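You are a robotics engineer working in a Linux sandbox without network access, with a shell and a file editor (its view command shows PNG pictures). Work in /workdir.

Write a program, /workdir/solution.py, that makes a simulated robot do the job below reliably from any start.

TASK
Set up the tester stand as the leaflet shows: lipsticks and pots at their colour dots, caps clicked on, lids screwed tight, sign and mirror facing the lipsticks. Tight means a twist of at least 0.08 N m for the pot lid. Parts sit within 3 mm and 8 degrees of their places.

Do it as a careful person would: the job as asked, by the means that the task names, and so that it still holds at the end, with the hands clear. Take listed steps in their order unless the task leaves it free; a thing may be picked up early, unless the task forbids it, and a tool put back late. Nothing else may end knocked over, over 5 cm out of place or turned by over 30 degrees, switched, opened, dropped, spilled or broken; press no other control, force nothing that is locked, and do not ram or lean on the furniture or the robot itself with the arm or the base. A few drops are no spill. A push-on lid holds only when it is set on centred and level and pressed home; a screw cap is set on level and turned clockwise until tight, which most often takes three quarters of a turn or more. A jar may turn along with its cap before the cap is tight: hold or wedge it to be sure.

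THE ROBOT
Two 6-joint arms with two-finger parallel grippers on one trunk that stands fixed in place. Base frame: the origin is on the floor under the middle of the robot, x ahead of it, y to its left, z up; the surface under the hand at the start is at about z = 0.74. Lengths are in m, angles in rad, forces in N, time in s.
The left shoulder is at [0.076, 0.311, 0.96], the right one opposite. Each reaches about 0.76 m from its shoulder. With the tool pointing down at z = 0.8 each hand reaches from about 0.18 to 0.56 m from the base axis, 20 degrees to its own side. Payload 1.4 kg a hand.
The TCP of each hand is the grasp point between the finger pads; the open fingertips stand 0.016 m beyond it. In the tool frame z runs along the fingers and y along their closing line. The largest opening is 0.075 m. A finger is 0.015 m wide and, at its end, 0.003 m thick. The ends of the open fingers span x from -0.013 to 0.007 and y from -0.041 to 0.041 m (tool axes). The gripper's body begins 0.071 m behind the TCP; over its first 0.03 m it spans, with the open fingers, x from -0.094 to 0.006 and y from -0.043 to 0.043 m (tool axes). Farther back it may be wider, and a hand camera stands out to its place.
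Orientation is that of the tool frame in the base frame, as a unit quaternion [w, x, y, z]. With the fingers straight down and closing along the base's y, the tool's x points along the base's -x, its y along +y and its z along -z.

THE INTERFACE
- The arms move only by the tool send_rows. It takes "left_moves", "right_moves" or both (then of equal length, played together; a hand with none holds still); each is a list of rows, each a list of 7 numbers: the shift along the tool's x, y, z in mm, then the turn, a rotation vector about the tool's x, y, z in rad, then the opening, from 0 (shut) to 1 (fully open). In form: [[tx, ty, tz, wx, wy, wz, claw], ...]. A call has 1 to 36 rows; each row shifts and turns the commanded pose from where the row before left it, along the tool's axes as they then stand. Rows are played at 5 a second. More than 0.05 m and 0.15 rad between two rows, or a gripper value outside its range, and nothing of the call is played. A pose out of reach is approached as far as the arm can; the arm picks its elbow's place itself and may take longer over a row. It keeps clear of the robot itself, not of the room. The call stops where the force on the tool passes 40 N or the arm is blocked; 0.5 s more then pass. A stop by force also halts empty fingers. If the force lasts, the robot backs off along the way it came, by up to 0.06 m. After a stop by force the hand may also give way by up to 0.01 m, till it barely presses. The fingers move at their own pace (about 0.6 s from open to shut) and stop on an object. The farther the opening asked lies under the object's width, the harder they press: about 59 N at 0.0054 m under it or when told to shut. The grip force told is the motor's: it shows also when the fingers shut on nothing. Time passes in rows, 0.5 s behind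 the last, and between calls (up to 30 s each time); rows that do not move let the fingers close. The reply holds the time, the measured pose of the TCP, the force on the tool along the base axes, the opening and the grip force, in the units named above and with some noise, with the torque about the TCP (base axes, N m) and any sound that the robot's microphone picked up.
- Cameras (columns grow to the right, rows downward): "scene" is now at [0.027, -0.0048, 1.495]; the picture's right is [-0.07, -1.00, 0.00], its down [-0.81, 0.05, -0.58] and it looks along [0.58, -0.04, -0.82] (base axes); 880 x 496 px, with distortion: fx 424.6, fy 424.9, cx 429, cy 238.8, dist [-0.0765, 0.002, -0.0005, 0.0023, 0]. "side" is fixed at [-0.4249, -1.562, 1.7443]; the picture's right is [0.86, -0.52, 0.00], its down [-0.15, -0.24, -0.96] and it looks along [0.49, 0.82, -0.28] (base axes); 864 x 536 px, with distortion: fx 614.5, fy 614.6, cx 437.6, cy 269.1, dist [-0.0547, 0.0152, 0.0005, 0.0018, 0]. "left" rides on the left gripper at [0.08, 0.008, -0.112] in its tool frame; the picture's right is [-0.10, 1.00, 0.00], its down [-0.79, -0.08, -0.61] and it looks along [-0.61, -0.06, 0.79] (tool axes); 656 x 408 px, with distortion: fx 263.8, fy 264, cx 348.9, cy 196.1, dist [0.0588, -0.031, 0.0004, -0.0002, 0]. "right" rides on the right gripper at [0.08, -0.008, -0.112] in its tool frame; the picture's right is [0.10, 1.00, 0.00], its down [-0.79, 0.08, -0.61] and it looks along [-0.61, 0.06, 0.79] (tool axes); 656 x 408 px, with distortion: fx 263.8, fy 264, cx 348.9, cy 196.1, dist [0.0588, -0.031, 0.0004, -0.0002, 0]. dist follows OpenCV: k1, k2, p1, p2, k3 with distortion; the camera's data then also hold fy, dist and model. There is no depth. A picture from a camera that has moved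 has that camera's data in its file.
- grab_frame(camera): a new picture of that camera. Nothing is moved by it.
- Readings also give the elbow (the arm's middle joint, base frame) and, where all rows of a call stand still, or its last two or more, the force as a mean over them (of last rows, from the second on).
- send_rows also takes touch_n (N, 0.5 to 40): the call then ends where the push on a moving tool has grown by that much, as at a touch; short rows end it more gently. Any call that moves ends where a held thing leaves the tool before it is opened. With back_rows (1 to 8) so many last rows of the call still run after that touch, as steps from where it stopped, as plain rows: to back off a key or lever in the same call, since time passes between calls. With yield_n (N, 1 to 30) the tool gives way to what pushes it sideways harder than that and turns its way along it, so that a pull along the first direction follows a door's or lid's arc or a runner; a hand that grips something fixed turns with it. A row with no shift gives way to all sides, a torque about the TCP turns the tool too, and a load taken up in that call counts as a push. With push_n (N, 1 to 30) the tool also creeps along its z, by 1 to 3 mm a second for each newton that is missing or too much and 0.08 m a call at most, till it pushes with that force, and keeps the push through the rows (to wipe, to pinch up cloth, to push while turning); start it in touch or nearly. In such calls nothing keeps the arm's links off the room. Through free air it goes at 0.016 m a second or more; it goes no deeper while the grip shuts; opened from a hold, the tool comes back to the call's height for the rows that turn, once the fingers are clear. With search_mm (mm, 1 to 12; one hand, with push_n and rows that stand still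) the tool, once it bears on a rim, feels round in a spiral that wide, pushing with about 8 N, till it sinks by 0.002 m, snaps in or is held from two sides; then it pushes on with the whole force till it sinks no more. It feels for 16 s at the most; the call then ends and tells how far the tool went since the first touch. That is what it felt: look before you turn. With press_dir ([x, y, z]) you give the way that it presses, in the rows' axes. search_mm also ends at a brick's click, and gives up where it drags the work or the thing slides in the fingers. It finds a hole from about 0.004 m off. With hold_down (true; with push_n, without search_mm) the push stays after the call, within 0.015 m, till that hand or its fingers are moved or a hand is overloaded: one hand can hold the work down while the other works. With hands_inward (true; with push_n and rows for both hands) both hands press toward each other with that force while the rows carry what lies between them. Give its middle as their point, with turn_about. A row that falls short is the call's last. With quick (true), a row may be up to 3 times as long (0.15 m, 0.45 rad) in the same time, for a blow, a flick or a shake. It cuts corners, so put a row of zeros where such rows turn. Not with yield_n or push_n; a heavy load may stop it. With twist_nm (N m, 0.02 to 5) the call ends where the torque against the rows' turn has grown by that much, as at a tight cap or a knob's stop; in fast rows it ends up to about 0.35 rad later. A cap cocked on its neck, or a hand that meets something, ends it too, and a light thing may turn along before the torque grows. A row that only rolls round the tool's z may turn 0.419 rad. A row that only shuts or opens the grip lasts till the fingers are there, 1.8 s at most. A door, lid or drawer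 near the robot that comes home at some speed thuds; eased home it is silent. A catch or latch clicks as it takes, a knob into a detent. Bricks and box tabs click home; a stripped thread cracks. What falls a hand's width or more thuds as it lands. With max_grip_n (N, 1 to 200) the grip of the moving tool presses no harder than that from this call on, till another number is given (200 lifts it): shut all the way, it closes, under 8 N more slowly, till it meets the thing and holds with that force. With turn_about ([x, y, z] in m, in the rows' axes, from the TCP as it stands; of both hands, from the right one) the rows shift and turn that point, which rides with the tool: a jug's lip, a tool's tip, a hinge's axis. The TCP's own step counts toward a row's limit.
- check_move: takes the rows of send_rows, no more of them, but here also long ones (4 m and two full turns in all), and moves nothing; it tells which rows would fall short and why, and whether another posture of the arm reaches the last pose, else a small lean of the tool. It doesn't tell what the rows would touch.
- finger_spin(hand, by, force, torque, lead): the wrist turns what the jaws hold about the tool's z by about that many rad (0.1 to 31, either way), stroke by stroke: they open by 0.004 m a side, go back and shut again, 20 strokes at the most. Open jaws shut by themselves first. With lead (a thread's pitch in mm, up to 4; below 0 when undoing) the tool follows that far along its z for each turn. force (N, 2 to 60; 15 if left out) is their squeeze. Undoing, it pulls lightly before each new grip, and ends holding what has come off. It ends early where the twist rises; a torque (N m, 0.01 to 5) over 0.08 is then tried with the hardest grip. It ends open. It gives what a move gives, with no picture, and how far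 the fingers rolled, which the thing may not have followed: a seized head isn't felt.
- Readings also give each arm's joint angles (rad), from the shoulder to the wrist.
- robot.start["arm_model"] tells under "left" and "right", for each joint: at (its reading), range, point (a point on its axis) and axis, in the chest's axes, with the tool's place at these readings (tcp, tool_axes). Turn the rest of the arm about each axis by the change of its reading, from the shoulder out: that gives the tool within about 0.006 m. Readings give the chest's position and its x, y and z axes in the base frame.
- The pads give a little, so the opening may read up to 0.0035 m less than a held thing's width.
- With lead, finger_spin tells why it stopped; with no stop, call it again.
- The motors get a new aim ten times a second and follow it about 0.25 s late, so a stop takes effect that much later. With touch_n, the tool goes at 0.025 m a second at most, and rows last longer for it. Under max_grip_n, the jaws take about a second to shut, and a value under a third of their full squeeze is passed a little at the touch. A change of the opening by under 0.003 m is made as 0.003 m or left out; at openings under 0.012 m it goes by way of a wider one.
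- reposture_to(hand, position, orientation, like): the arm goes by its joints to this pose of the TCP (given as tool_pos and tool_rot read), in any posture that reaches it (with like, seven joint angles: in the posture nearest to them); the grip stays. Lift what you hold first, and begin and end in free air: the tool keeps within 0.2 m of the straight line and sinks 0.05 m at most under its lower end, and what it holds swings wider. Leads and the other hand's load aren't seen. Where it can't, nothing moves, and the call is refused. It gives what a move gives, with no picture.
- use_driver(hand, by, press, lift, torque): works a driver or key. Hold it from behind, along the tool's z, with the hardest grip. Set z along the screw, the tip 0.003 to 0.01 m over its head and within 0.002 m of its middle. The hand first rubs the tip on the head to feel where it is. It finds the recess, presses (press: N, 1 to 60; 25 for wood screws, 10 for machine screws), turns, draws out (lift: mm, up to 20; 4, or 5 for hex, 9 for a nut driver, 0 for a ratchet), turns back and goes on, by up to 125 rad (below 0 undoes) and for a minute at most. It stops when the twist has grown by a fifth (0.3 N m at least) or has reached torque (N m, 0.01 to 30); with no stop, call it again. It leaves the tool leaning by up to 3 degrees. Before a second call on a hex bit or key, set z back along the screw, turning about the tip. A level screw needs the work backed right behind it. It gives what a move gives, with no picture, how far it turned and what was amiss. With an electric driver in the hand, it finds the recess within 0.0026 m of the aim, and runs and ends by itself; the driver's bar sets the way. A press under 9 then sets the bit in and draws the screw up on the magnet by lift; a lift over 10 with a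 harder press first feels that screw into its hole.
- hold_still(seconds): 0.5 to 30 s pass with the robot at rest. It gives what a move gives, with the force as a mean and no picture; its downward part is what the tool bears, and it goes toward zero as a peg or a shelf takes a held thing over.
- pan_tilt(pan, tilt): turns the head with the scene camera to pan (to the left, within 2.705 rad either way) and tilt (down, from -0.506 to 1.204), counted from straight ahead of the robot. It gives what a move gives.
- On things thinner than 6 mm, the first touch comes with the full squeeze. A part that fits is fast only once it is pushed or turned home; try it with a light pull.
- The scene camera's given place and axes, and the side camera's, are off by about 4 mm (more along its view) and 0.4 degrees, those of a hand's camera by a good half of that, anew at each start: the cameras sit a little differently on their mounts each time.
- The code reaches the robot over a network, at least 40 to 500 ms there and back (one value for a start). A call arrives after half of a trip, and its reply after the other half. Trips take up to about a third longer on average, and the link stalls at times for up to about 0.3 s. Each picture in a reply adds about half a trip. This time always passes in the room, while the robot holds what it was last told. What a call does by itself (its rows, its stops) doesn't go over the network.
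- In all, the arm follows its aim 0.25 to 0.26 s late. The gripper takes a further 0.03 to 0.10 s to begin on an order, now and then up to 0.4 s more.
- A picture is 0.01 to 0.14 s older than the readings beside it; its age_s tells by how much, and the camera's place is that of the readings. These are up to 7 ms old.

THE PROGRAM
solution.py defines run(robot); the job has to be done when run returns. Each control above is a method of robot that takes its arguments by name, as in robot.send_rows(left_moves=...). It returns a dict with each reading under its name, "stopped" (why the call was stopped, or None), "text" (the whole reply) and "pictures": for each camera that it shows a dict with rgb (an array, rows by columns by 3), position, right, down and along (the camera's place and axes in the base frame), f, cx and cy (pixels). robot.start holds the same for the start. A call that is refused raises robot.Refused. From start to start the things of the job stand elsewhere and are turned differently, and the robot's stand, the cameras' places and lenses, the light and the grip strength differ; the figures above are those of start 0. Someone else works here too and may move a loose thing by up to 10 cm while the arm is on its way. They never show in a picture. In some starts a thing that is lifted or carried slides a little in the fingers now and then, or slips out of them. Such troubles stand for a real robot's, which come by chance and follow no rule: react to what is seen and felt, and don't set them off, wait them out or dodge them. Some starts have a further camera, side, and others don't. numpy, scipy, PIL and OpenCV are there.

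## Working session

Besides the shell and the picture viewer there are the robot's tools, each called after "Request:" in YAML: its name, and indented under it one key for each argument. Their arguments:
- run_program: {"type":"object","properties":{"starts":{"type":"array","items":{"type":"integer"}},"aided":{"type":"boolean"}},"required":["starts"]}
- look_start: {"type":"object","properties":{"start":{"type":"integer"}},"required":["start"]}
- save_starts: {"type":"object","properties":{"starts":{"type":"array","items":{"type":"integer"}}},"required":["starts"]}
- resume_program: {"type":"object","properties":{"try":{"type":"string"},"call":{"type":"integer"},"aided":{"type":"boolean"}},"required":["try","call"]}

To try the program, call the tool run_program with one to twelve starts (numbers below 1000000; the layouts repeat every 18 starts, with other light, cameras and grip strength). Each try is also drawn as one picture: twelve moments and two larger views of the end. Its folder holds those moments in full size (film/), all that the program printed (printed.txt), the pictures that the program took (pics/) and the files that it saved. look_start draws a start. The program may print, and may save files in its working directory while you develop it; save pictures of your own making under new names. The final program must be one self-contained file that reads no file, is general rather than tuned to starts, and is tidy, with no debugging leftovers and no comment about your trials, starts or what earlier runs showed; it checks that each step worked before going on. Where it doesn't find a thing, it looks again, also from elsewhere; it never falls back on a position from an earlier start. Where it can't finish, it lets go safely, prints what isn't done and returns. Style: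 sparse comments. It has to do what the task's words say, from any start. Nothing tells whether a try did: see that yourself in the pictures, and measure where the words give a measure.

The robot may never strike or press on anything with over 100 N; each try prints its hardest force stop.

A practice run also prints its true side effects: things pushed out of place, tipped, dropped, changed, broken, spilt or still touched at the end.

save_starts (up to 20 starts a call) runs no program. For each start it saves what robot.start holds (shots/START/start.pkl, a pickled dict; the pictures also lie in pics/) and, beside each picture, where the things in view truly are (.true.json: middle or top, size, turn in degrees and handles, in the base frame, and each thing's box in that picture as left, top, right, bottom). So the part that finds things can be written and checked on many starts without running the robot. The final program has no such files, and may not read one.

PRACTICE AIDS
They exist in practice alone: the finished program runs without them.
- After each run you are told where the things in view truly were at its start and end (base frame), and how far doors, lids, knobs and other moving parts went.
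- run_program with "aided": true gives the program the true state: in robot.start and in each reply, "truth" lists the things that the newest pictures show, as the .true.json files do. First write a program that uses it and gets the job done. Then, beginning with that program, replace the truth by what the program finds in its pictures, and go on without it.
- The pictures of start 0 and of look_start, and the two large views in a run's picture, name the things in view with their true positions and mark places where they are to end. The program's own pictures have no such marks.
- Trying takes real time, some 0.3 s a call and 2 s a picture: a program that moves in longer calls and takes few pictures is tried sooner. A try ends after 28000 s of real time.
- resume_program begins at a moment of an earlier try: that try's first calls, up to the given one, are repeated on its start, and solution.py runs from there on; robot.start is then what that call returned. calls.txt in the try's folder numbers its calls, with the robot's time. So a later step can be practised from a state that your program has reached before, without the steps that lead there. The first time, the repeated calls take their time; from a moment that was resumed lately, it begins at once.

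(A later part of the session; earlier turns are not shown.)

Request:
look_start:
  start: 2

```text
clock: 0.0
left_tool_pos: [0.3409, 0.1971, 0.9632]
left_tool_rot: [0.0, 0.004, 1.0, -0.006]
left_force: [-0.4, 0.5, 0.1]
left_wrist_torque: [-0.02, 0.03, -0.01]
left_gripper_width: 0.0749
left_gripper_force: 0.2
left_joint angles: [0.302, 0.26, 0.0, 1.597, 1.281, 1.559, 0.293]
left_elbow: [0.144, 0.274, 1.215]
right_tool_pos: [0.2655, -0.4568, 0.9601]
right_tool_rot: [-0.009, 0.008, 1.0, 0.003]
right_force: [0.0, -0.1, -0.4]
right_wrist_torque: [0.03, -0.02, -0.03]
right_gripper_width: 0.0749
right_gripper_force: 0.0
right_joint angles: [-0.56, 0.106, 0.0, 1.796, 1.257, 1.576, -0.545]
right_elbow: [0.1011, -0.3249, 1.2232]
chest position: [0.0, 0.0001, 0.9602]
chest axes: [[1.0, 0.0, 0.0], [0.0, 1.0, 0.0], [0.0, 0.0, 1.0]]
head pan, tilt: [-0.091, 0.976]
pictures: runs/002_start2/pics/000_scene.png, runs/002_start2/pics/000_right.png, runs/002_start2/pics/000_left.png, runs/002_start2/pics/000_side.png
```

```bash
cd /workdir; cat > kin.py <<'E'
import numpy as np, pickle
from scipy.spatial.transform import Rotation as Rot
np.set_printoptions(precision=4,suppress=True,linewidth=160)
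d=pickle.load(open('shots/0/start.pkl','rb'))
for h in ('left','right'):
    m=d['arm_model'][h]
    at=np.array(m['at']);P=np.array(m['point']);A=np.array(m['axis'])
    def fk(q):
        R=np.eye(3);t=np.zeros(3);out=[]
        for i in range(7):
            if i==2: continue
            a=A[i]/np.linalg.norm(A[i])
            out.append((R@P[i]+t,R@a))
            Ri=Rot.from_rotvec(a*(q[i]-at[i])).as_matrix()
            t=t+R@(P[i]-Ri@P[i]);R=R@Ri
        return out,R@np.array(m['tcp'])+t,R@np.array(m['tool_axes']).T
    for q in ([0,0,0,np.pi/2,0,np.pi/2,0],):
        o,p,R=fk(q)
        print(h,q)
        for x in o: print('  ',x)
        print(p);print(R)
E
python3 kin.py
```

```text
left [0, 0, 0, 1.5707963267948966, 0, 1.5707963267948966, 0]
   (array([ 0.06  ,  0.3   , -0.0409]), array([ 0.,  0., -1.]))
   (array([0.08  , 0.2999, 0.    ]), array([0., 1., 0.]))
   (array([0.08 , 0.3  , 0.264]), array([ 0.,  1., -0.]))
   (array([0.325, 0.3  , 0.324]), array([0., 1., 0.]))
   (array([0.399 , 0.3   , 0.3635]), array([-0.0001,  0.    ,  1.    ]))
   (array([0.4343, 0.3   , 0.3241]), array([-1.    ,  0.    , -0.0001]))
[0.5653 0.2999 0.28  ]
[[ 0.0001  0.      1.    ]
 [-0.      1.     -0.    ]
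 [-1.     -0.      0.0001]]
right [0, 0, 0, 1.5707963267948966, 0, 1.5707963267948966, 0]
   (array([ 0.06  , -0.3   , -0.0409]), array([0., 0., 1.]))
   (array([ 0.08  , -0.2999,  0.    ]), array([0.0001, 1.    , 0.    ]))
   (array([ 0.0801, -0.3   ,  0.264 ]), array([0.0001, 1.    , 0.    ]))
   (array([ 0.325, -0.3  ,  0.324]), array([ 0.0001,  1.    , -0.    ]))
   (array([ 0.399 , -0.3   ,  0.3635]), array([-0., -0., -1.]))
   (array([ 0.4343, -0.3   ,  0.324 ]), array([ 1.    , -0.0002, -0.    ]))
[ 0.5653 -0.3001  0.28  ]
[[-0.      0.0002  1.    ]
 [-0.0001  1.     -0.0002]
 [-1.     -0.0001 -0.    ]]
```

View /workdir/runs/002_start2/pics/000_left.png

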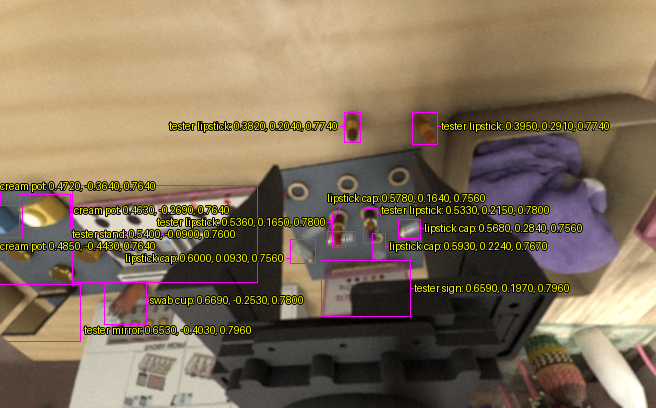

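```bash
cd /workdir; ls -R runs; python3 -c "
import cv2, numpy as np
im=cv2.imread('shots/15/pics/000_right.png')
cv2.imwrite('v/a.png',cv2.resize(im,None,fx=2,fy=2,interpolation=cv2.INTER_CUBIC))
"
```

```text
runs:
002_start2

runs/002_start2:
pics

runs/002_start2/pics:
000_left.json
000_left.png
000_right.json
000_right.png
000_scene.json
000_scene.png
000_side.json
000_side.png
```

View /workdir/v/a.png

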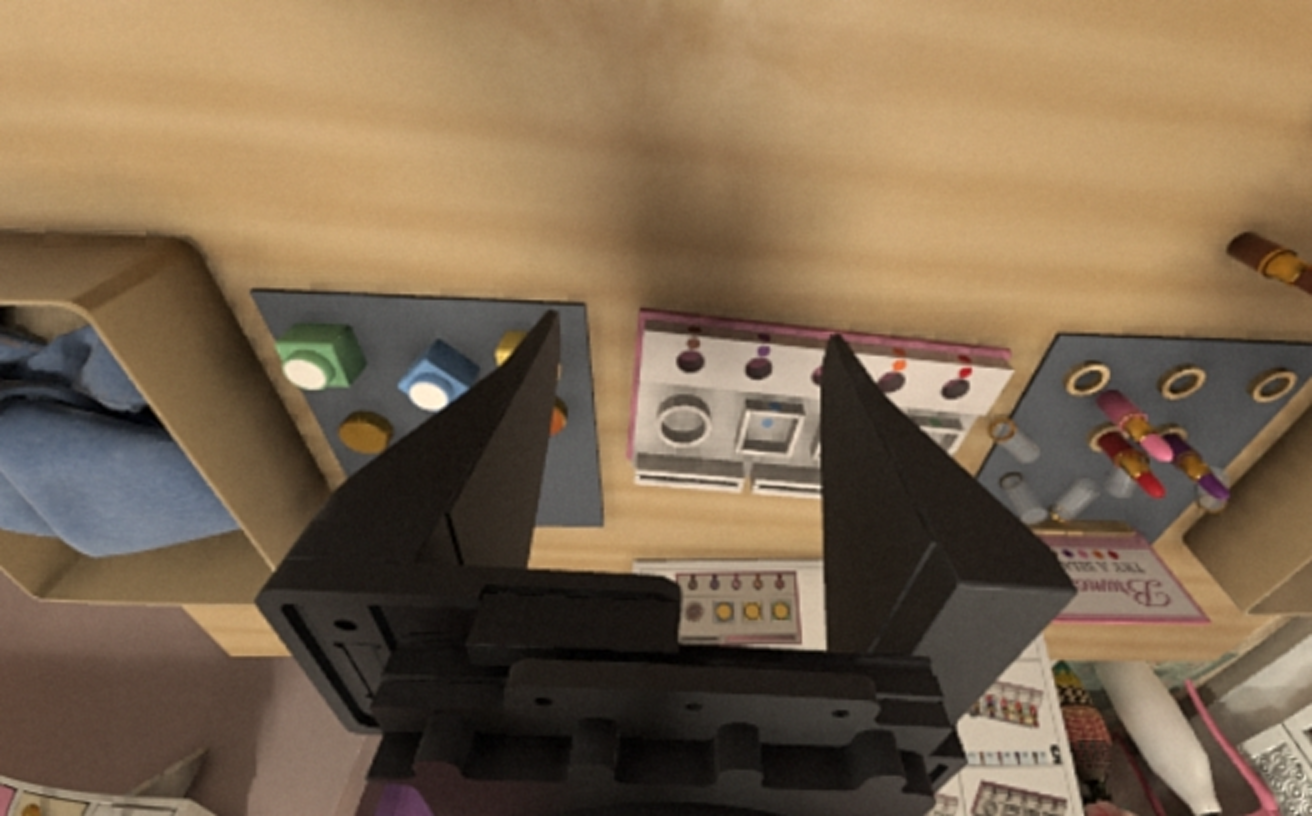

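```bash
cd /workdir; cat > solution.py <<'E'
import numpy as np, time, pickle
from scipy.spatial.transform import Rotation as Rot
np.set_printoptions(precision=4,suppress=True,linewidth=160)
DOWN=np.array([[-1.,0,0],[0,1,0],[0,0,-1]])
def ori(az,tilt,roll=0):
    return Rot.from_euler('z',az,degrees=True).as_matrix()@Rot.from_euler('y',-tilt,degrees=True).as_matrix()@DOWN@Rot.from_euler('z',roll,degrees=True).as_matrix()
def pose(r,h):
    q=r[h+'_tool_rot']
    return np.array(r[h+'_tool_pos']),Rot.from_quat([q[1],q[2],q[3],q[0]]).as_matrix()
def run(robot):
    log=[]
    cmd={h:pose(robot.start,h) for h in ('left','right')}
    def go(h,p,R,claw=1,**k):
        p0,R0=cmd[h]; p=np.array(p,float)
        w=Rot.from_matrix(R0.T@R).as_rotvec()
        n=max(1,int(np.ceil(max(np.linalg.norm(p-p0)/0.03,np.linalg.norm(w)/0.12))))
        rows=[];Rc=R0
        for i in range(n):
            rows.append([*(Rc.T@(p-p0)/n*1000),*(w/n),claw]);Rc=Rc@Rot.from_rotvec(w/n).as_matrix()
        t=time.time()
        r=robot.send_rows(**{h+'_moves':[[float(x) for x in a] for a in rows]},**k)
        cmd[h]=(p,R)
        pm,Rm=pose(r,h)
        print(h,p,'err',(pm-p)*1000,np.degrees(Rot.from_matrix(Rm@R.T).as_rotvec()),r['stopped'],'F',r[h+'_force'],'t %.2f'%(time.time()-t),list(r['pictures']),r['clock'])
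        log.append((h,p,R,{k:v for k,v in r.items() if k!='pictures'}))
        return r
    print(robot.start.keys(), dir(robot))
    r=go('right',[.35,-.2,.96],ori(20,0))
    print(r['text']);print(r.keys());print(r.get('truth'))
    t=time.time();r=robot.grab_frame(camera='right');print(time.time()-t,r.keys(),r['text'])
    t=time.time();r=robot.hold_still(seconds=1);print(time.time()-t,r['text'])
    print(robot.check_move(right_moves=[[0,0,0,0,0,0,1],[-400,0,0,0,0,0,1]])['text'])
    for p,R in (([.45,-.09,.9],ori(20,0)),([.5,-.16,.86],ori(0,0)),([.5,-.09,.86],ori(0,10)),([.53,-.03,.86],ori(0,20)),([.56,-.12,.85],ori(20,25)),([.42,-.3,.86],ori(0,0)),([.53,-.37,.84],ori(0,20)),([.6,-.35,.86],ori(0,35))):
        go('right',p,R)
        robot.grab_frame(camera='right')
    go('right',[.3,-.4,.96],ori(0,0))
    for p,R in (([.35,.25,.9],ori(0,0)),([.32,.2,.85],ori(0,0)),([.52,.19,.87],ori(0,20)),([.57,.13,.85],ori(0,30)),([.5,.0,.86],ori(-30,20)),([.3,.4,.96],ori(0,0))):
        go('left',p,R)
        robot.grab_frame(camera='left')
    print(robot.pan_tilt(pan=0,tilt=0.7)['text'])
    robot.grab_frame(camera='scene')
    pickle.dump(log,open('log.pkl','wb'))
E
```

```text
(no output)
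```

Request:
run_program:
  starts: [5]
  aided: true

```text
start 5: the program ran to its end; ended at 42 s after 35 calls; force stops 0; side effects: none; picture: runs/003_start5/film.png
truly, at the start (base frame, m): tester stand middle [0.54, -0.09, 0.76], turned -90.0 degrees; tester lipstick middle [0.53, 0.165, 0.78], turned -90.0 degrees; tester lipstick middle [0.339, 0.199, 0.774], turned -159.0 degrees; tester lipstick middle [0.464, 0.081, 0.78], turned 149.0 degrees; tester lipstick middle [0.546, 0.236, 0.78], turned 116.0 degrees; tester lipstick middle [0.283, 0.199, 0.774], turned -158.0 degrees; cream pot middle [0.475, -0.44, 0.764], turned -90.0 degrees; cream pot middle [0.475, -0.271, 0.764], turned 57.0 degrees; cream pot middle [0.465, -0.382, 0.764], turned 86.0 degrees; swab cup middle [0.73, -0.338, 0.757], turned 82.0 degrees; tester sign middle [0.655, 0.19, 0.796], turned -90.0 degrees; tester mirror middle [0.655, -0.415, 0.796], turned -90.0 degrees; lipstick cap middle [0.594, 0.29, 0.756], turned 167.0 degrees; lipstick cap middle [0.59, 0.22, 0.767], turned 0.0 degrees; lipstick cap middle [0.609, 0.17, 0.756], turned -156.0 degrees; lipstick cap middle [0.592, 0.097, 0.756], turned 135.0 degrees
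truly, at the end (base frame, m): tester stand middle [0.54, -0.09, 0.76], turned -90.0 degrees; tester lipstick middle [0.53, 0.165, 0.78], turned -90.0 degrees; tester lipstick middle [0.339, 0.199, 0.774], turned -159.0 degrees; tester lipstick middle [0.464, 0.081, 0.78], turned 149.0 degrees; tester lipstick middle [0.546, 0.236, 0.78], turned 116.0 degrees; tester lipstick middle [0.283, 0.199, 0.774], turned -158.0 degrees; cream pot middle [0.475, -0.44, 0.764], turned -90.0 degrees; cream pot middle [0.475, -0.271, 0.764], turned 57.0 degrees; cream pot middle [0.465, -0.382, 0.764], turned 86.0 degrees; swab cup middle [0.73, -0.338, 0.757], turned 82.0 degrees; tester sign middle [0.655, 0.19, 0.796], turned -90.0 degrees; tester mirror middle [0.655, -0.415, 0.796], turned -90.0 degrees; lipstick cap middle [0.594, 0.29, 0.756], turned 167.0 degrees; lipstick cap middle [0.59, 0.22, 0.767], turned 0.0 degrees; lipstick cap middle [0.609, 0.17, 0.756], turned -156.0 degrees; lipstick cap middle [0.592, 0.097, 0.756], turned 135.0 degrees
r); short by 0.298 m and 0.0 rad; no clear posture reaches the last pose from here)
right [ 0.45 -0.09  0.9 ] err [8.6 0.5 1.1] [ 1.241  -1.7591  0.5071] None F [-6.9, -3.2, -3.2] t 1.72 [] 7.1
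right [ 0.5  -0.16  0.86] err [-3.5  2.9  1.3] [0.1146 0.1146 1.4896] None F [-9.0, -2.0, -1.7] t 0.91 [] 9.1
right [ 0.5  -0.09  0.86] err [-4.6  0.5 -8.1] [0.0143 2.5471 1.1515] None F [8.4, 4.0, 0.4] t 0.88 [] 10.8
right [ 0.53 -0.03  0.86] err [-3.1  1.5  2.8] [0.8166 0.7739 1.3075] None F [-6.9, -4.4, -2.4] t 1.17 [] 12.5
right [ 0.56 -0.12  0.85] err [ -6.4  -2.8 -15. ] [-1.1075  2.5366 -2.7018] None F [8.0, 2.1, -1.3] t 0.93 [] 14.5
right [ 0.42 -0.3   0.86] err [ 4.4  1.8 -8.7] [ 0.1146  0.1146 -0.1146] None F [6.0, 0.3, -0.9] t 1.74 [] 17.3
right [ 0.53 -0.37  0.84] err [-8.2  1.7  5.9] [-0.4052  1.113  -1.0027] None F [-5.1, 1.6, -0.5] t 1.09 [] 19.6
right [ 0.6  -0.35  0.86] err [-10.2  -8.4   9.8] [-0.8682  0.8114  0.0866] None F [-4.4, 0.3, 1.1] t 0.95 [] 21.4
right [ 0.3  -0.4   0.96] err [11.3  1.3 -3.1] [ 0.3438 -1.2604 -0.8021] None F [3.9, -0.1, 1.4] t 1.67 [] 24.8
left [0.35 0.25 0.9 ] err [-7.   2.3  0.8] [-0.2292  1.1458 -1.375 ] None F [-3.6, 1.1, -0.4] t 1.83 [] 27.3
left [0.32 0.2  0.85] err [0.6 2.3 6.6] [-0.3438  0.5729 -1.1459] None F [0.0, 0.8, 1.8] t 1.13 [] 29.0
left [0.52 0.19 0.87] err [-4.9 -6.   7.4] [-1.0752  0.077   0.1594] None F [-5.5, 0.8, -0.7] t 1.20 [] 31.5
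left [0.57 0.13 0.85] err [-9.4  1.1  1.6] [-0.1164  1.6496 -1.3356] None F [-7.2, 2.3, -0.6] t 0.81 [] 33.3
left [0.5  0.   0.86] err [10.9 -2.  11.4] [-1.7236 -2.4947  1.8466] None F [-6.8, 4.8, -0.5] t 0.95 [] 35.4
left [0.3  0.4  0.96] err [ 1.9 -4.9 -9. ] [-0.5729  0.6875  1.1459] None F [1.1, 0.0, -1.2] t 2.76 [] 39.7
clock: 41.6
left_tool_pos: [0.3001, 0.3955, 0.9518]
left_tool_rot: [-0.008, -0.004, 1.0, -0.006]
left_force: [0.7, -0.3, -2.4]
left_wrist_torque: [0.04, -0.08, 0.07]
left_gripper_width: 0.075
left_gripper_force: 0.0
left_joint angles: [-0.33, 0.129, 0.0, 1.803, 1.229, 1.564, -0.321]
left_elbow: [0.111, 0.317, 1.2219]
right_tool_pos: [0.3069, -0.3991, 0.9563]
right_tool_rot: [0.004, 0.004, 1.0, 0.003]
right_force: [3.7, 0.2, 1.8]
right_wrist_torque: [0.03, -0.08, -0.07]
right_gripper_width: 0.075
right_gripper_force: 0.0
right_joint angles: [-0.335, 0.134, 0.0, 1.773, 1.23, 1.562, -0.326]
right_elbow: [0.112, -0.3179, 1.2221]
chest position: [0.0001, 0.0, 0.9599]
chest axes: [[1.0, 0.0, 0.0], [0.0, 1.0, 0.0], [0.0, 0.0, 1.0]]
head pan, tilt: [0.0, 0.7]
```

```bash
cd /workdir; ls runs/*; 
```

```text
runs/002_start2:
pics

runs/003_start5:
calls.txt
film
film.png
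log.pkl
pics
printed.txt
solution.py
```

```bash
cd /workdir/runs/003_start5; head -c 5000 printed.txt | cut -c1-420; head -8 calls.txt | cut -c1-200; ls pics film | head -60 | tr '\n' ' '; cd /workdir; cat > mont.py <<'E'
import sys,cv2,numpy as np
# mont.py out cols scale [crop x0,y0,x1,y1] files...
out,cols,sc=sys.argv[1],int(sys.argv[2]),float(sys.argv[3]);fs=sys.argv[4:];crop=None
if ',' in fs[0]: crop=[int(x) for x in fs[0].split(',')];fs=fs[1:]
ims=[]
for f in fs:
    im=cv2.imread(f)
    if crop: im=im[crop[1]:crop[3],crop[0]:crop[2]]
    im=cv2.resize(im,None,fx=sc,fy=sc,interpolation=cv2.INTER_CUBIC if sc>1 else cv2.INTER_AREA)
    cv2.putText(im,f.split('/')[-1][:-4],(4,16),0,.55,(0,255,255),2);ims.append(im)
H=max(i.shape[0] for i in ims);W=max(i.shape[1] for i in ims)
ims=[cv2.copyMakeBorder(i,0,H-i.shape[0],0,W-i.shape[1],0) for i in ims]
while len(ims)%cols: ims.append(ims[0]*0)
cv2.imwrite(out,np.vstack([np.hstack(ims[i:i+cols]) for i in range(0,len(ims),cols)]))
E
python3 mont.py v/a.png 3 1 $(ls runs/003_start5/pics/*right.png | tail -n 9)
```

```text
dict_keys(['stopped', 'text', 'clock', 'left_tool_pos', 'left_tool_rot', 'left_force', 'left_wrist_torque', 'left_gripper_width', 'left_gripper_force', 'left_joint angles', 'left_elbow', 'right_tool_pos', 'right_tool_rot', 'right_force', 'right_wrist_torque', 'right_gripper_width', 'right_gripper_force', 'right_joint angles', 'right_elbow', 'chest position', 'chest axes', 'head pan, tilt', 'truth', 'pictures', 'arm_m
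right [ 0.35 -0.2   0.96] err [-3.7 -4.9  1.9] [-0.0065  0.6968  0.7326] None F [-4.8, -1.7, -2.4] t 1.76 [] 2.7
clock: 2.7
left_tool_pos: [0.2572, 0.4682, 0.9601]
left_tool_rot: [-0.008, -0.007, 1.0, 0.002]
left_force: [-0.3, 0.0, 0.0]
left_wrist_torque: [0.03, -0.01, 0.02]
left_gripper_width: 0.075
left_gripper_force: 0.0
left_joint angles: [-0.604, 0.099, 0.0, 1.803, 1.251, 1.583, -0.59]
left_elbow: [0.0978, 0.326, 1.223]
right_tool_pos: [0.3463, -0.2049, 0.9619]
right_tool_rot: [-0.006, -0.18, 0.984, 0.001]
right_force: [-4.8, -1.7, -2.4]
right_wrist_torque: [-0.03, 0.06, 0.04]
right_gripper_width: 0.075
right_gripper_force: 0.1
right_joint angles: [0.325, 0.295, 0.0, 1.559, 1.3, 1.569, -0.038]
right_elbow: [0.152, -0.2689, 1.2131]
right joints allow a turn about the tool's z of: [2.094, -2.094]
chest position: [0.0001, 0.0, 0.9599]
chest axes: [[1.0, 0.0, 0.0], [0.0, 1.0, 0.0], [0.0, 0.0, 1.0]]
head pan, tilt: [-0.113, 1.105]
dict_keys(['stopped', 'text', 'clock', 'left_tool_pos', 'left_tool_rot', 'left_force', 'left_wrist_torque', 'left_gripper_width', 'left_gripper_force', 'left_joint angles', 'left_elbow', 'right_tool_pos', 'right_tool_rot', 'right_force', 'right_wrist_torque', 'right_gripper_width', 'right_gripper_force', 'right_joint angles', 'right_elbow', "right joints allow a turn about the tool's z of", 'chest position', 'chest a
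[{'name': 'tester stand', 'centre': [0.54, -0.09, 0.76], 'size': [0.28, 0.15, 0.04], 'yaw': -90.0, 'tilt': 0, 'foot_top_z': [0.74, 0.78]}, {'name': 'tester lipstick', 'centre': [0.53, 0.165, 0.78], 'size': [0.019, 0.019, 0.068], 'yaw': -90.0, 'tilt': 0, 'foot_top_z': [0.746, 0.814]}, {'name': 'tester lipstick', 'centre': [0.339, 0.199, 0.774], 'size': [0.019, 0.019, 0.068], 'yaw': -159.0, 'tilt': 0, 'foot_top_z': [0.
0.993065595626831 dict_keys(['stopped', 'text', 'taken', 'truth', 'pictures']) taken
0.9036815166473389 clock: 4.9
left_tool_pos: [0.2572, 0.4682, 0.9601]
left_tool_rot: [-0.008, -0.007, 1.0, 0.002]
left_force: [-0.3, -0.3, 0.1]
left_mean force: [-0.19, -0.37, 0.12]
left_wrist_torque: [0.03, -0.04, -0.01]
left_gripper_width: 0.075
left_gripper_force: 0.0
left_joint angles: [-0.604, 0.099, 0.0, 1.803, 1.251
1 2.7 s send_rows
2 3.0 s grab_frame
3 4.9 s hold_still
4 5.1 s check_move
5 7.1 s send_rows
6 7.3 s grab_frame
7 9.1 s send_rows
8 9.3 s grab_frame
film: 00_0s.png 01_5s.png 02_5s.png 03_11s.png 04_17s.png 05_25s.png 06_25s.png 07_32s.png 08_40s.png 09_42s.png 10_42s.png 11_42s.png  pics: 000_left.json 000_left.png 000_right.json 000_right.png 000_scene.json 000_scene.png 000_side.json 000_side.png 002_right.json 002_right.png 007_right.json 007_right.png 009_right.json 009_right.png 012_right.json 012_right.png 014_right.json 014_right.png 016_right.json 016_right.png 019_right.json 019_right.png 021_right.json 021_right.png 023_right.json 023_right.png 027_left.json 027_left.png 029_left.json 029_left.png 032_left.json 032_left.png 034_left.json 034_left.png 036_left.json 036_left.png 039_left.json 039_left.png 041_scene.json 041_scene.png 
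```

View /workdir/v/a.png

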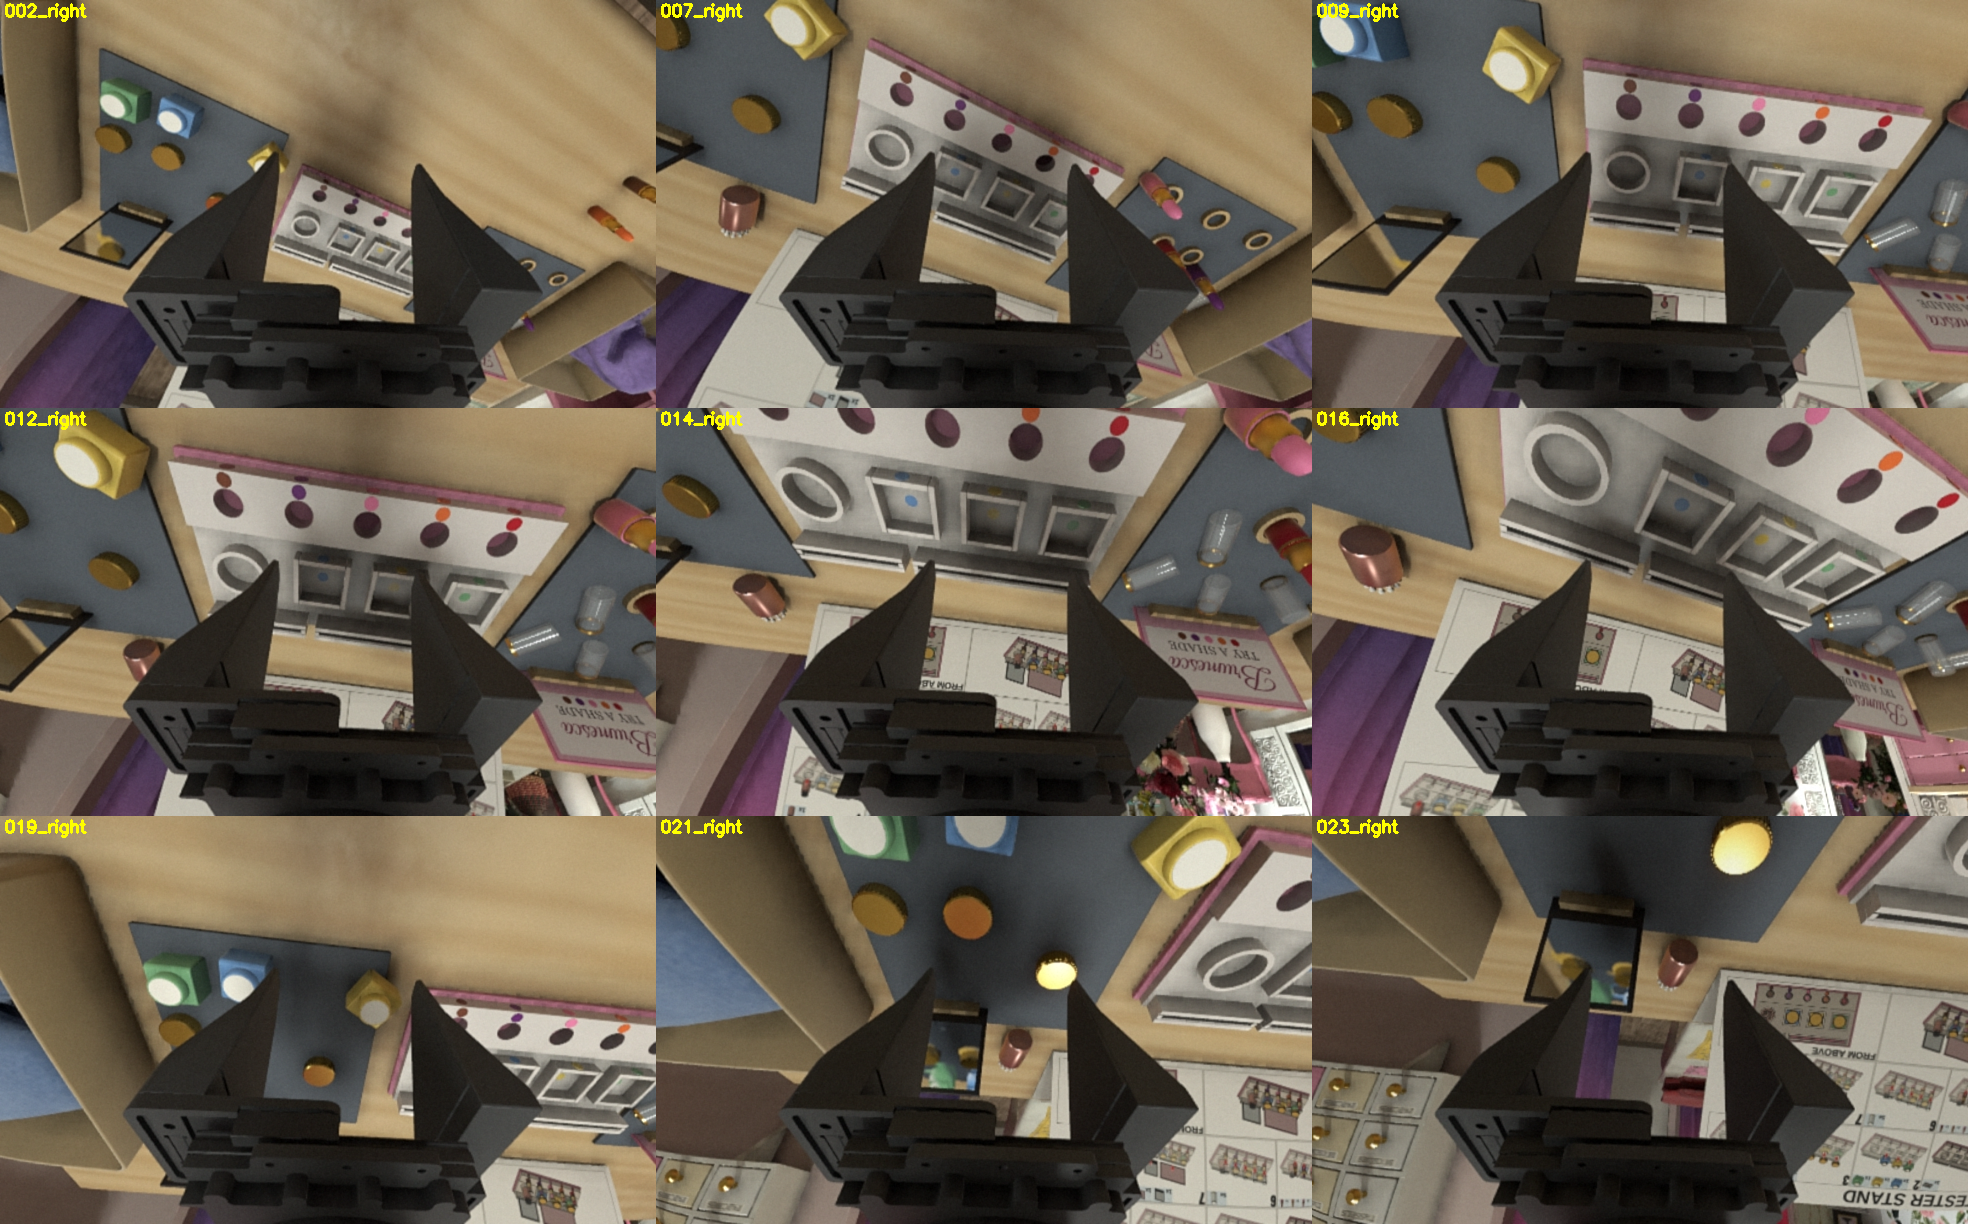

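```bash
cd /workdir; cat > kin.py <<'E'
import numpy as np, pickle
from scipy.spatial.transform import Rotation as Rot
np.set_printoptions(precision=4,suppress=True,linewidth=170)
DOWN=np.array([[-1.,0,0],[0,1,0],[0,0,-1]])
def Rz(a): c,s=np.cos(a),np.sin(a); return np.array([[c,-s,0],[s,c,0],[0,0,1.]])
def Ry(a): c,s=np.cos(a),np.sin(a); return np.array([[c,0,s],[0,1.,0],[-s,0,c]])
def Rx(a): c,s=np.cos(a),np.sin(a); return np.array([[1.,0,0],[0,c,-s],[0,s,c]])
def ori(az,tilt,roll=0): return Rz(np.radians(az))@Ry(-np.radians(tilt))@DOWN@Rz(np.radians(roll))
TOOL=np.array([[0,0,1.],[0,1,0],[-1,0,0]])
SG={'left':-1,'right':1}
LO=np.array([-2.583,-1.5359,0.0349,-1.5359,0.0349,-2.0595]);HI=np.array([3.019,2.0595,3.0543,1.5359,3.1067,2.0595])
def fk(h,q,full=False):
    s=SG[h]
    p0=np.array([.06,-.3*s,.96]);R=Rz(s*q[0]);p1=p0+R@[.02,0,0]
    R=R@Ry(q[1]);p2=p1+R@[0,0,.264]
    R=R@Ry(q[2]-np.pi/2);p3=p2+R@[.245,0,.06]
    R=R@Ry(q[3]);p4=p3+R@[.074,0,0]
    R=R@Rz(-s*(q[4]-np.pi/2))@Rx(s*q[5])
    p=p4+R@[.1663,0,-.044]
    return (p,R@TOOL,(p1,p2,p3,p4)) if full else (p,R@TOOL)
def ik(h,p,R):
    s=SG[h];z=R[:,2]
    W=p-.1663*z-.044*R[:,0]-[.06,-.3*s,.96]
    a=np.arctan2(W[1],W[0]);Rl=Rz(-a)@R@TOOL.T
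    zl=Rl[:,0];pitch=np.arctan2(-zl[2],zl[0]);yaw=np.arcsin(np.clip(zl[1],-1,1))
    M=Rz(-yaw)@Ry(-pitch)@Rl;roll=np.arctan2(M[2,1],M[1,1])
    x=np.hypot(W[0],W[1])-.02-.074*np.cos(pitch);y=W[2]+.074*np.sin(pitch)
    L1=.264;L2=np.hypot(.245,.06);d=np.hypot(x,y)
    if d>L1+L2-1e-4: return None
    q1=np.pi/2-np.arctan2(y,x)-np.arccos((L1*L1+d*d-L2*L2)/(2*L1*d))
    q2=np.pi-np.arccos((L1*L1+L2*L2-d*d)/(2*L1*L2))+np.arctan2(.06,.245)
    return np.array([s*a,q1,q2,pitch-q1-q2+np.pi/2,np.pi/2-s*yaw,s*roll])
def pose(r,h):
    q=r[h+'_tool_rot']
    return np.array(r[h+'_tool_pos']),Rot.from_quat([q[1],q[2],q[3],q[0]]).as_matrix()
def jq(r,h): return np.delete(np.array(r[h+'_joint angles']),2)
E
python3 -c "
from kin import *
log=pickle.load(open('runs/003_start5/log.pkl','rb'))
prev=None
for h,p,R,r in log:
    q=jq(r,h);pm,Rm=pose(r,h);pf,Rf=fk(h,q)
    qc=ik(h,p,R)
    print(h[0],'fkerr',((pf-pm)*1000).round(1),np.degrees(Rot.from_matrix(Rf@Rm.T).as_rotvec()).round(2),'dq',((q-qc)*1000).round(0),'moved',None if prev is None else ((q-prev)*1000).round(0))
    prev=q
"; grep -n "row" runs/003_start5/printed.txt | cut -c1-600 | head
```

```text
r fkerr [ 0.2 -0.   0.1] [-0.12  0.01  0.07] dq [ -9.  -8.   5.  16.  -2. -23.] moved None
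r fkerr [-0.1  0.   0.6] [ 0.   -0.09  0.01] dq [ -8.  -8.   3. -33.  -5. -17.] moved [ 148.  654. -815.  110.   -3.  153.]
r fkerr [-0.2  0.1 -0.4] [-0.05  0.05  0.06] dq [  9. -15.  26.  -8.  -2. -18.] moved [-182.  109.  -37.  -31.    3.  149.]
r fkerr [ 0.  -0.3 -0.2] [0.02 0.08 0.06] dq [ -2.  42. -43.  42. -23. -20.] moved [ 140.  -53.  122. -190.   52.  143.]
r fkerr [ 0.2 -0.4  0.3] [-0.04  0.    0.04] dq [ -2.  -9.   4.   7. -25. -19.] moved [ 103.   86. -202.  -67.  100.   83.]
r fkerr [ 0.3 -0.5 -0. ] [-0.03 -0.01 -0.13] dq [  2.  34. -13.  27.  24.  45.] moved [-187. -189.  480. -377. -128. -448.]
r fkerr [ 0.1 -0.2  0.1] [-0.01 -0.09 -0.  ] dq [  3.  28.  -9. -18.  -2.   5.] moved [-344. -293.  438.  243.  -24.  -37.]
r fkerr [0.2 0.  0.4] [ 0.07 -0.05  0.03] dq [  5. -25.  13.  28.  15.  18.] moved [-151.   89. -133. -285.  -35. -131.]
r fkerr [ 0.  -0.7 -0.1] [-0.06 -0.05 -0.06] dq [-15. -39.  21.  30.   6. -23.] moved [  29.    9.  -37. -239.  -17.   18.]
r fkerr [ 0.1 -0.1  0.5] [ 0.05 -0.06  0.01] dq [  7.  23. -19. -23. -14.  21.] moved [-213. -571.  391.  756.   40. -210.]
l fkerr [-0.3 -0.6 -0. ] [-0.    0.06 -0.17] dq [ -2.  -8.  12.  17.  -7. -29.] moved [ 479.  148.   56. -164.    7.  438.]
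l fkerr [-0.   0.1  0. ] [-0.11  0.07  0.06] dq [-11.  -4. -22.  34. -11. -30.] moved [ 160.   16.  166. -194.   -4.  168.]
l fkerr [ 0.3 -0.   0.1] [-0.01 -0.05 -0.07] dq [  8. -23.   8.  12. -14.  16.] moved [ -56.  361. -639.  -73.   79.  -44.]
l fkerr [ 0.  -0.  -0.1] [-0.01  0.04 -0.01] dq [ -2. -19.  19.  24. -22. -17.] moved [  98.  147. -115. -162.   82.   46.]
l fkerr [ 0.2 -0.   0.8] [-0.04 -0.06  0.03] dq [ -8. -18.  -6. -30.   9.  24.] moved [ 244.  157. -389.  303. -115. -194.]
l fkerr [-0.  -0.6  0. ] [-0.05 -0.02  0.06] dq [ 13.  18.  18. -21.  -7.  34.] moved [-919. -834.  958.  292.  -42. -401.]
49:right hand would fall short: row 2 (row 2: joint 4 at its end (1 is at the shoulder); short by 0.298 m and 0.0 rad; no clear posture reaches the last pose from here)
```

```bash
cd /workdir; python3 mont.py v/a.png 1 3.2 60,0,660,240 runs/003_start5/pics/012_right.png runs/003_start5/pics/014_right.png; python3 -c "
import cv2,numpy as np
for s in range(18):
    o=[]
    for h in ('left','right','scene'):
        im=cv2.imread(f'shots/{s}/pics/000_{h}.png').astype(np.float32)
        g=im.mean(2)
        gx=np.abs(cv2.Sobel(cv2.GaussianBlur(g,(0,0),.5),cv2.CV_32F,1,0))/8; gl=np.abs(cv2.Sobel(cv2.GaussianBlur(g,(0,0),3),cv2.CV_32F,1,0))/8
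        o.append('%s sharp %.2f noise %.1f mean %s'%(h,np.percentile(gx,99.7)/np.percentile(gl,99.7),1.48*np.median(np.abs(g-cv2.blur(g,(3,3)))),np.median(im[:100,200:450].reshape(-1,3),0)[::-1].astype(int)))
    print(s,' | '.join(o))
"
```

```text
0 left sharp 2.93 noise 1.3 mean [167 139 100] | right sharp 2.86 noise 0.8 mean [152 127  87] | scene sharp 3.37 noise 2.0 mean [119 111  96]
1 left sharp 2.16 noise 1.5 mean [193 164 124] | right sharp 2.76 noise 0.7 mean [160 138 103] | scene sharp 3.16 noise 1.1 mean [155 145 112]
2 left sharp 2.17 noise 1.6 mean [201 175 135] | right sharp 2.75 noise 0.8 mean [143 125  95] | scene sharp 3.05 noise 1.5 mean [147 138 118]
3 left sharp 2.79 noise 0.9 mean [182 160 116] | right sharp 2.43 noise 1.5 mean [189 164 116] | scene sharp 2.82 noise 1.3 mean [146 139 111]
4 left sharp 2.83 noise 1.2 mean [180 158 118] | right sharp 3.10 noise 1.5 mean [177 149 109] | scene sharp 3.33 noise 2.2 mean [144 125 101]
5 left sharp 1.99 noise 1.3 mean [164 147 113] | right sharp 2.67 noise 1.3 mean [151 131  98] | scene sharp 3.28 noise 1.1 mean [142 123 100]
6 left sharp 2.50 noise 2.1 mean [173 147 109] | right sharp 3.12 noise 1.6 mean [153 135 100] | scene sharp 3.83 noise 1.6 mean [149 139 115]
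7 left sharp 2.51 noise 1.3 mean [182 156 113] | right sharp 2.94 noise 0.9 mean [151 123  85] | scene sharp 3.51 noise 1.2 mean [135 120 102]
8 left sharp 2.59 noise 1.1 mean [165 142 108] | right sharp 2.55 noise 1.0 mean [224 189 122] | scene sharp 3.71 noise 1.6 mean [162 155 130]
9 left sharp 2.53 noise 0.9 mean [191 162 122] | right sharp 2.64 noise 1.2 mean [207 172 125] | scene sharp 3.14 noise 2.1 mean [137 121 111]
10 left sharp 2.74 noise 0.9 mean [157 136 103] | right sharp 2.57 noise 1.8 mean [182 154 110] | scene sharp 3.27 noise 1.3 mean [176 165 149]
11 left sharp 2.54 noise 1.9 mean [176 145 102] | right sharp 2.94 noise 1.4 mean [130 106  74] | scene sharp 3.29 noise 1.3 mean [157 134 105]
12 left sharp 2.74 noise 1.8 mean [180 158 120] | right sharp 2.76 noise 1.1 mean [211 182 138] | scene sharp 3.30 noise 1.0 mean [202 193 165]
13 left sharp 2.41 noise 0.8 mean [153 132 102] | right sharp 3.29 noise 1.3 mean [167 139 105] | scene sharp 3.21 noise 1.0 mean [143 129 109]
14 left sharp 2.71 noise 1.1 mean [221 193 147] | right sharp 2.66 noise 1.2 mean [199 163 118] | scene sharp 3.80 noise 0.9 mean [158 135  96]
15 left sharp 2.61 noise 1.7 mean [175 146 106] | right sharp 2.54 noise 1.3 mean [171 140 100] | scene sharp 2.77 noise 1.6 mean [171 161 142]
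16 left sharp 2.91 noise 1.4 mean [188 166 123] | right sharp 3.03 noise 1.3 mean [185 159 117] | scene sharp 3.19 noise 1.1 mean [175 174 161]
17 left sharp 2.17 noise 1.6 mean [206 167 120] | right sharp 2.80 noise 1.7 mean [194 159 113] | scene sharp 3.09 noise 1.3 mean [141 124  97]
```

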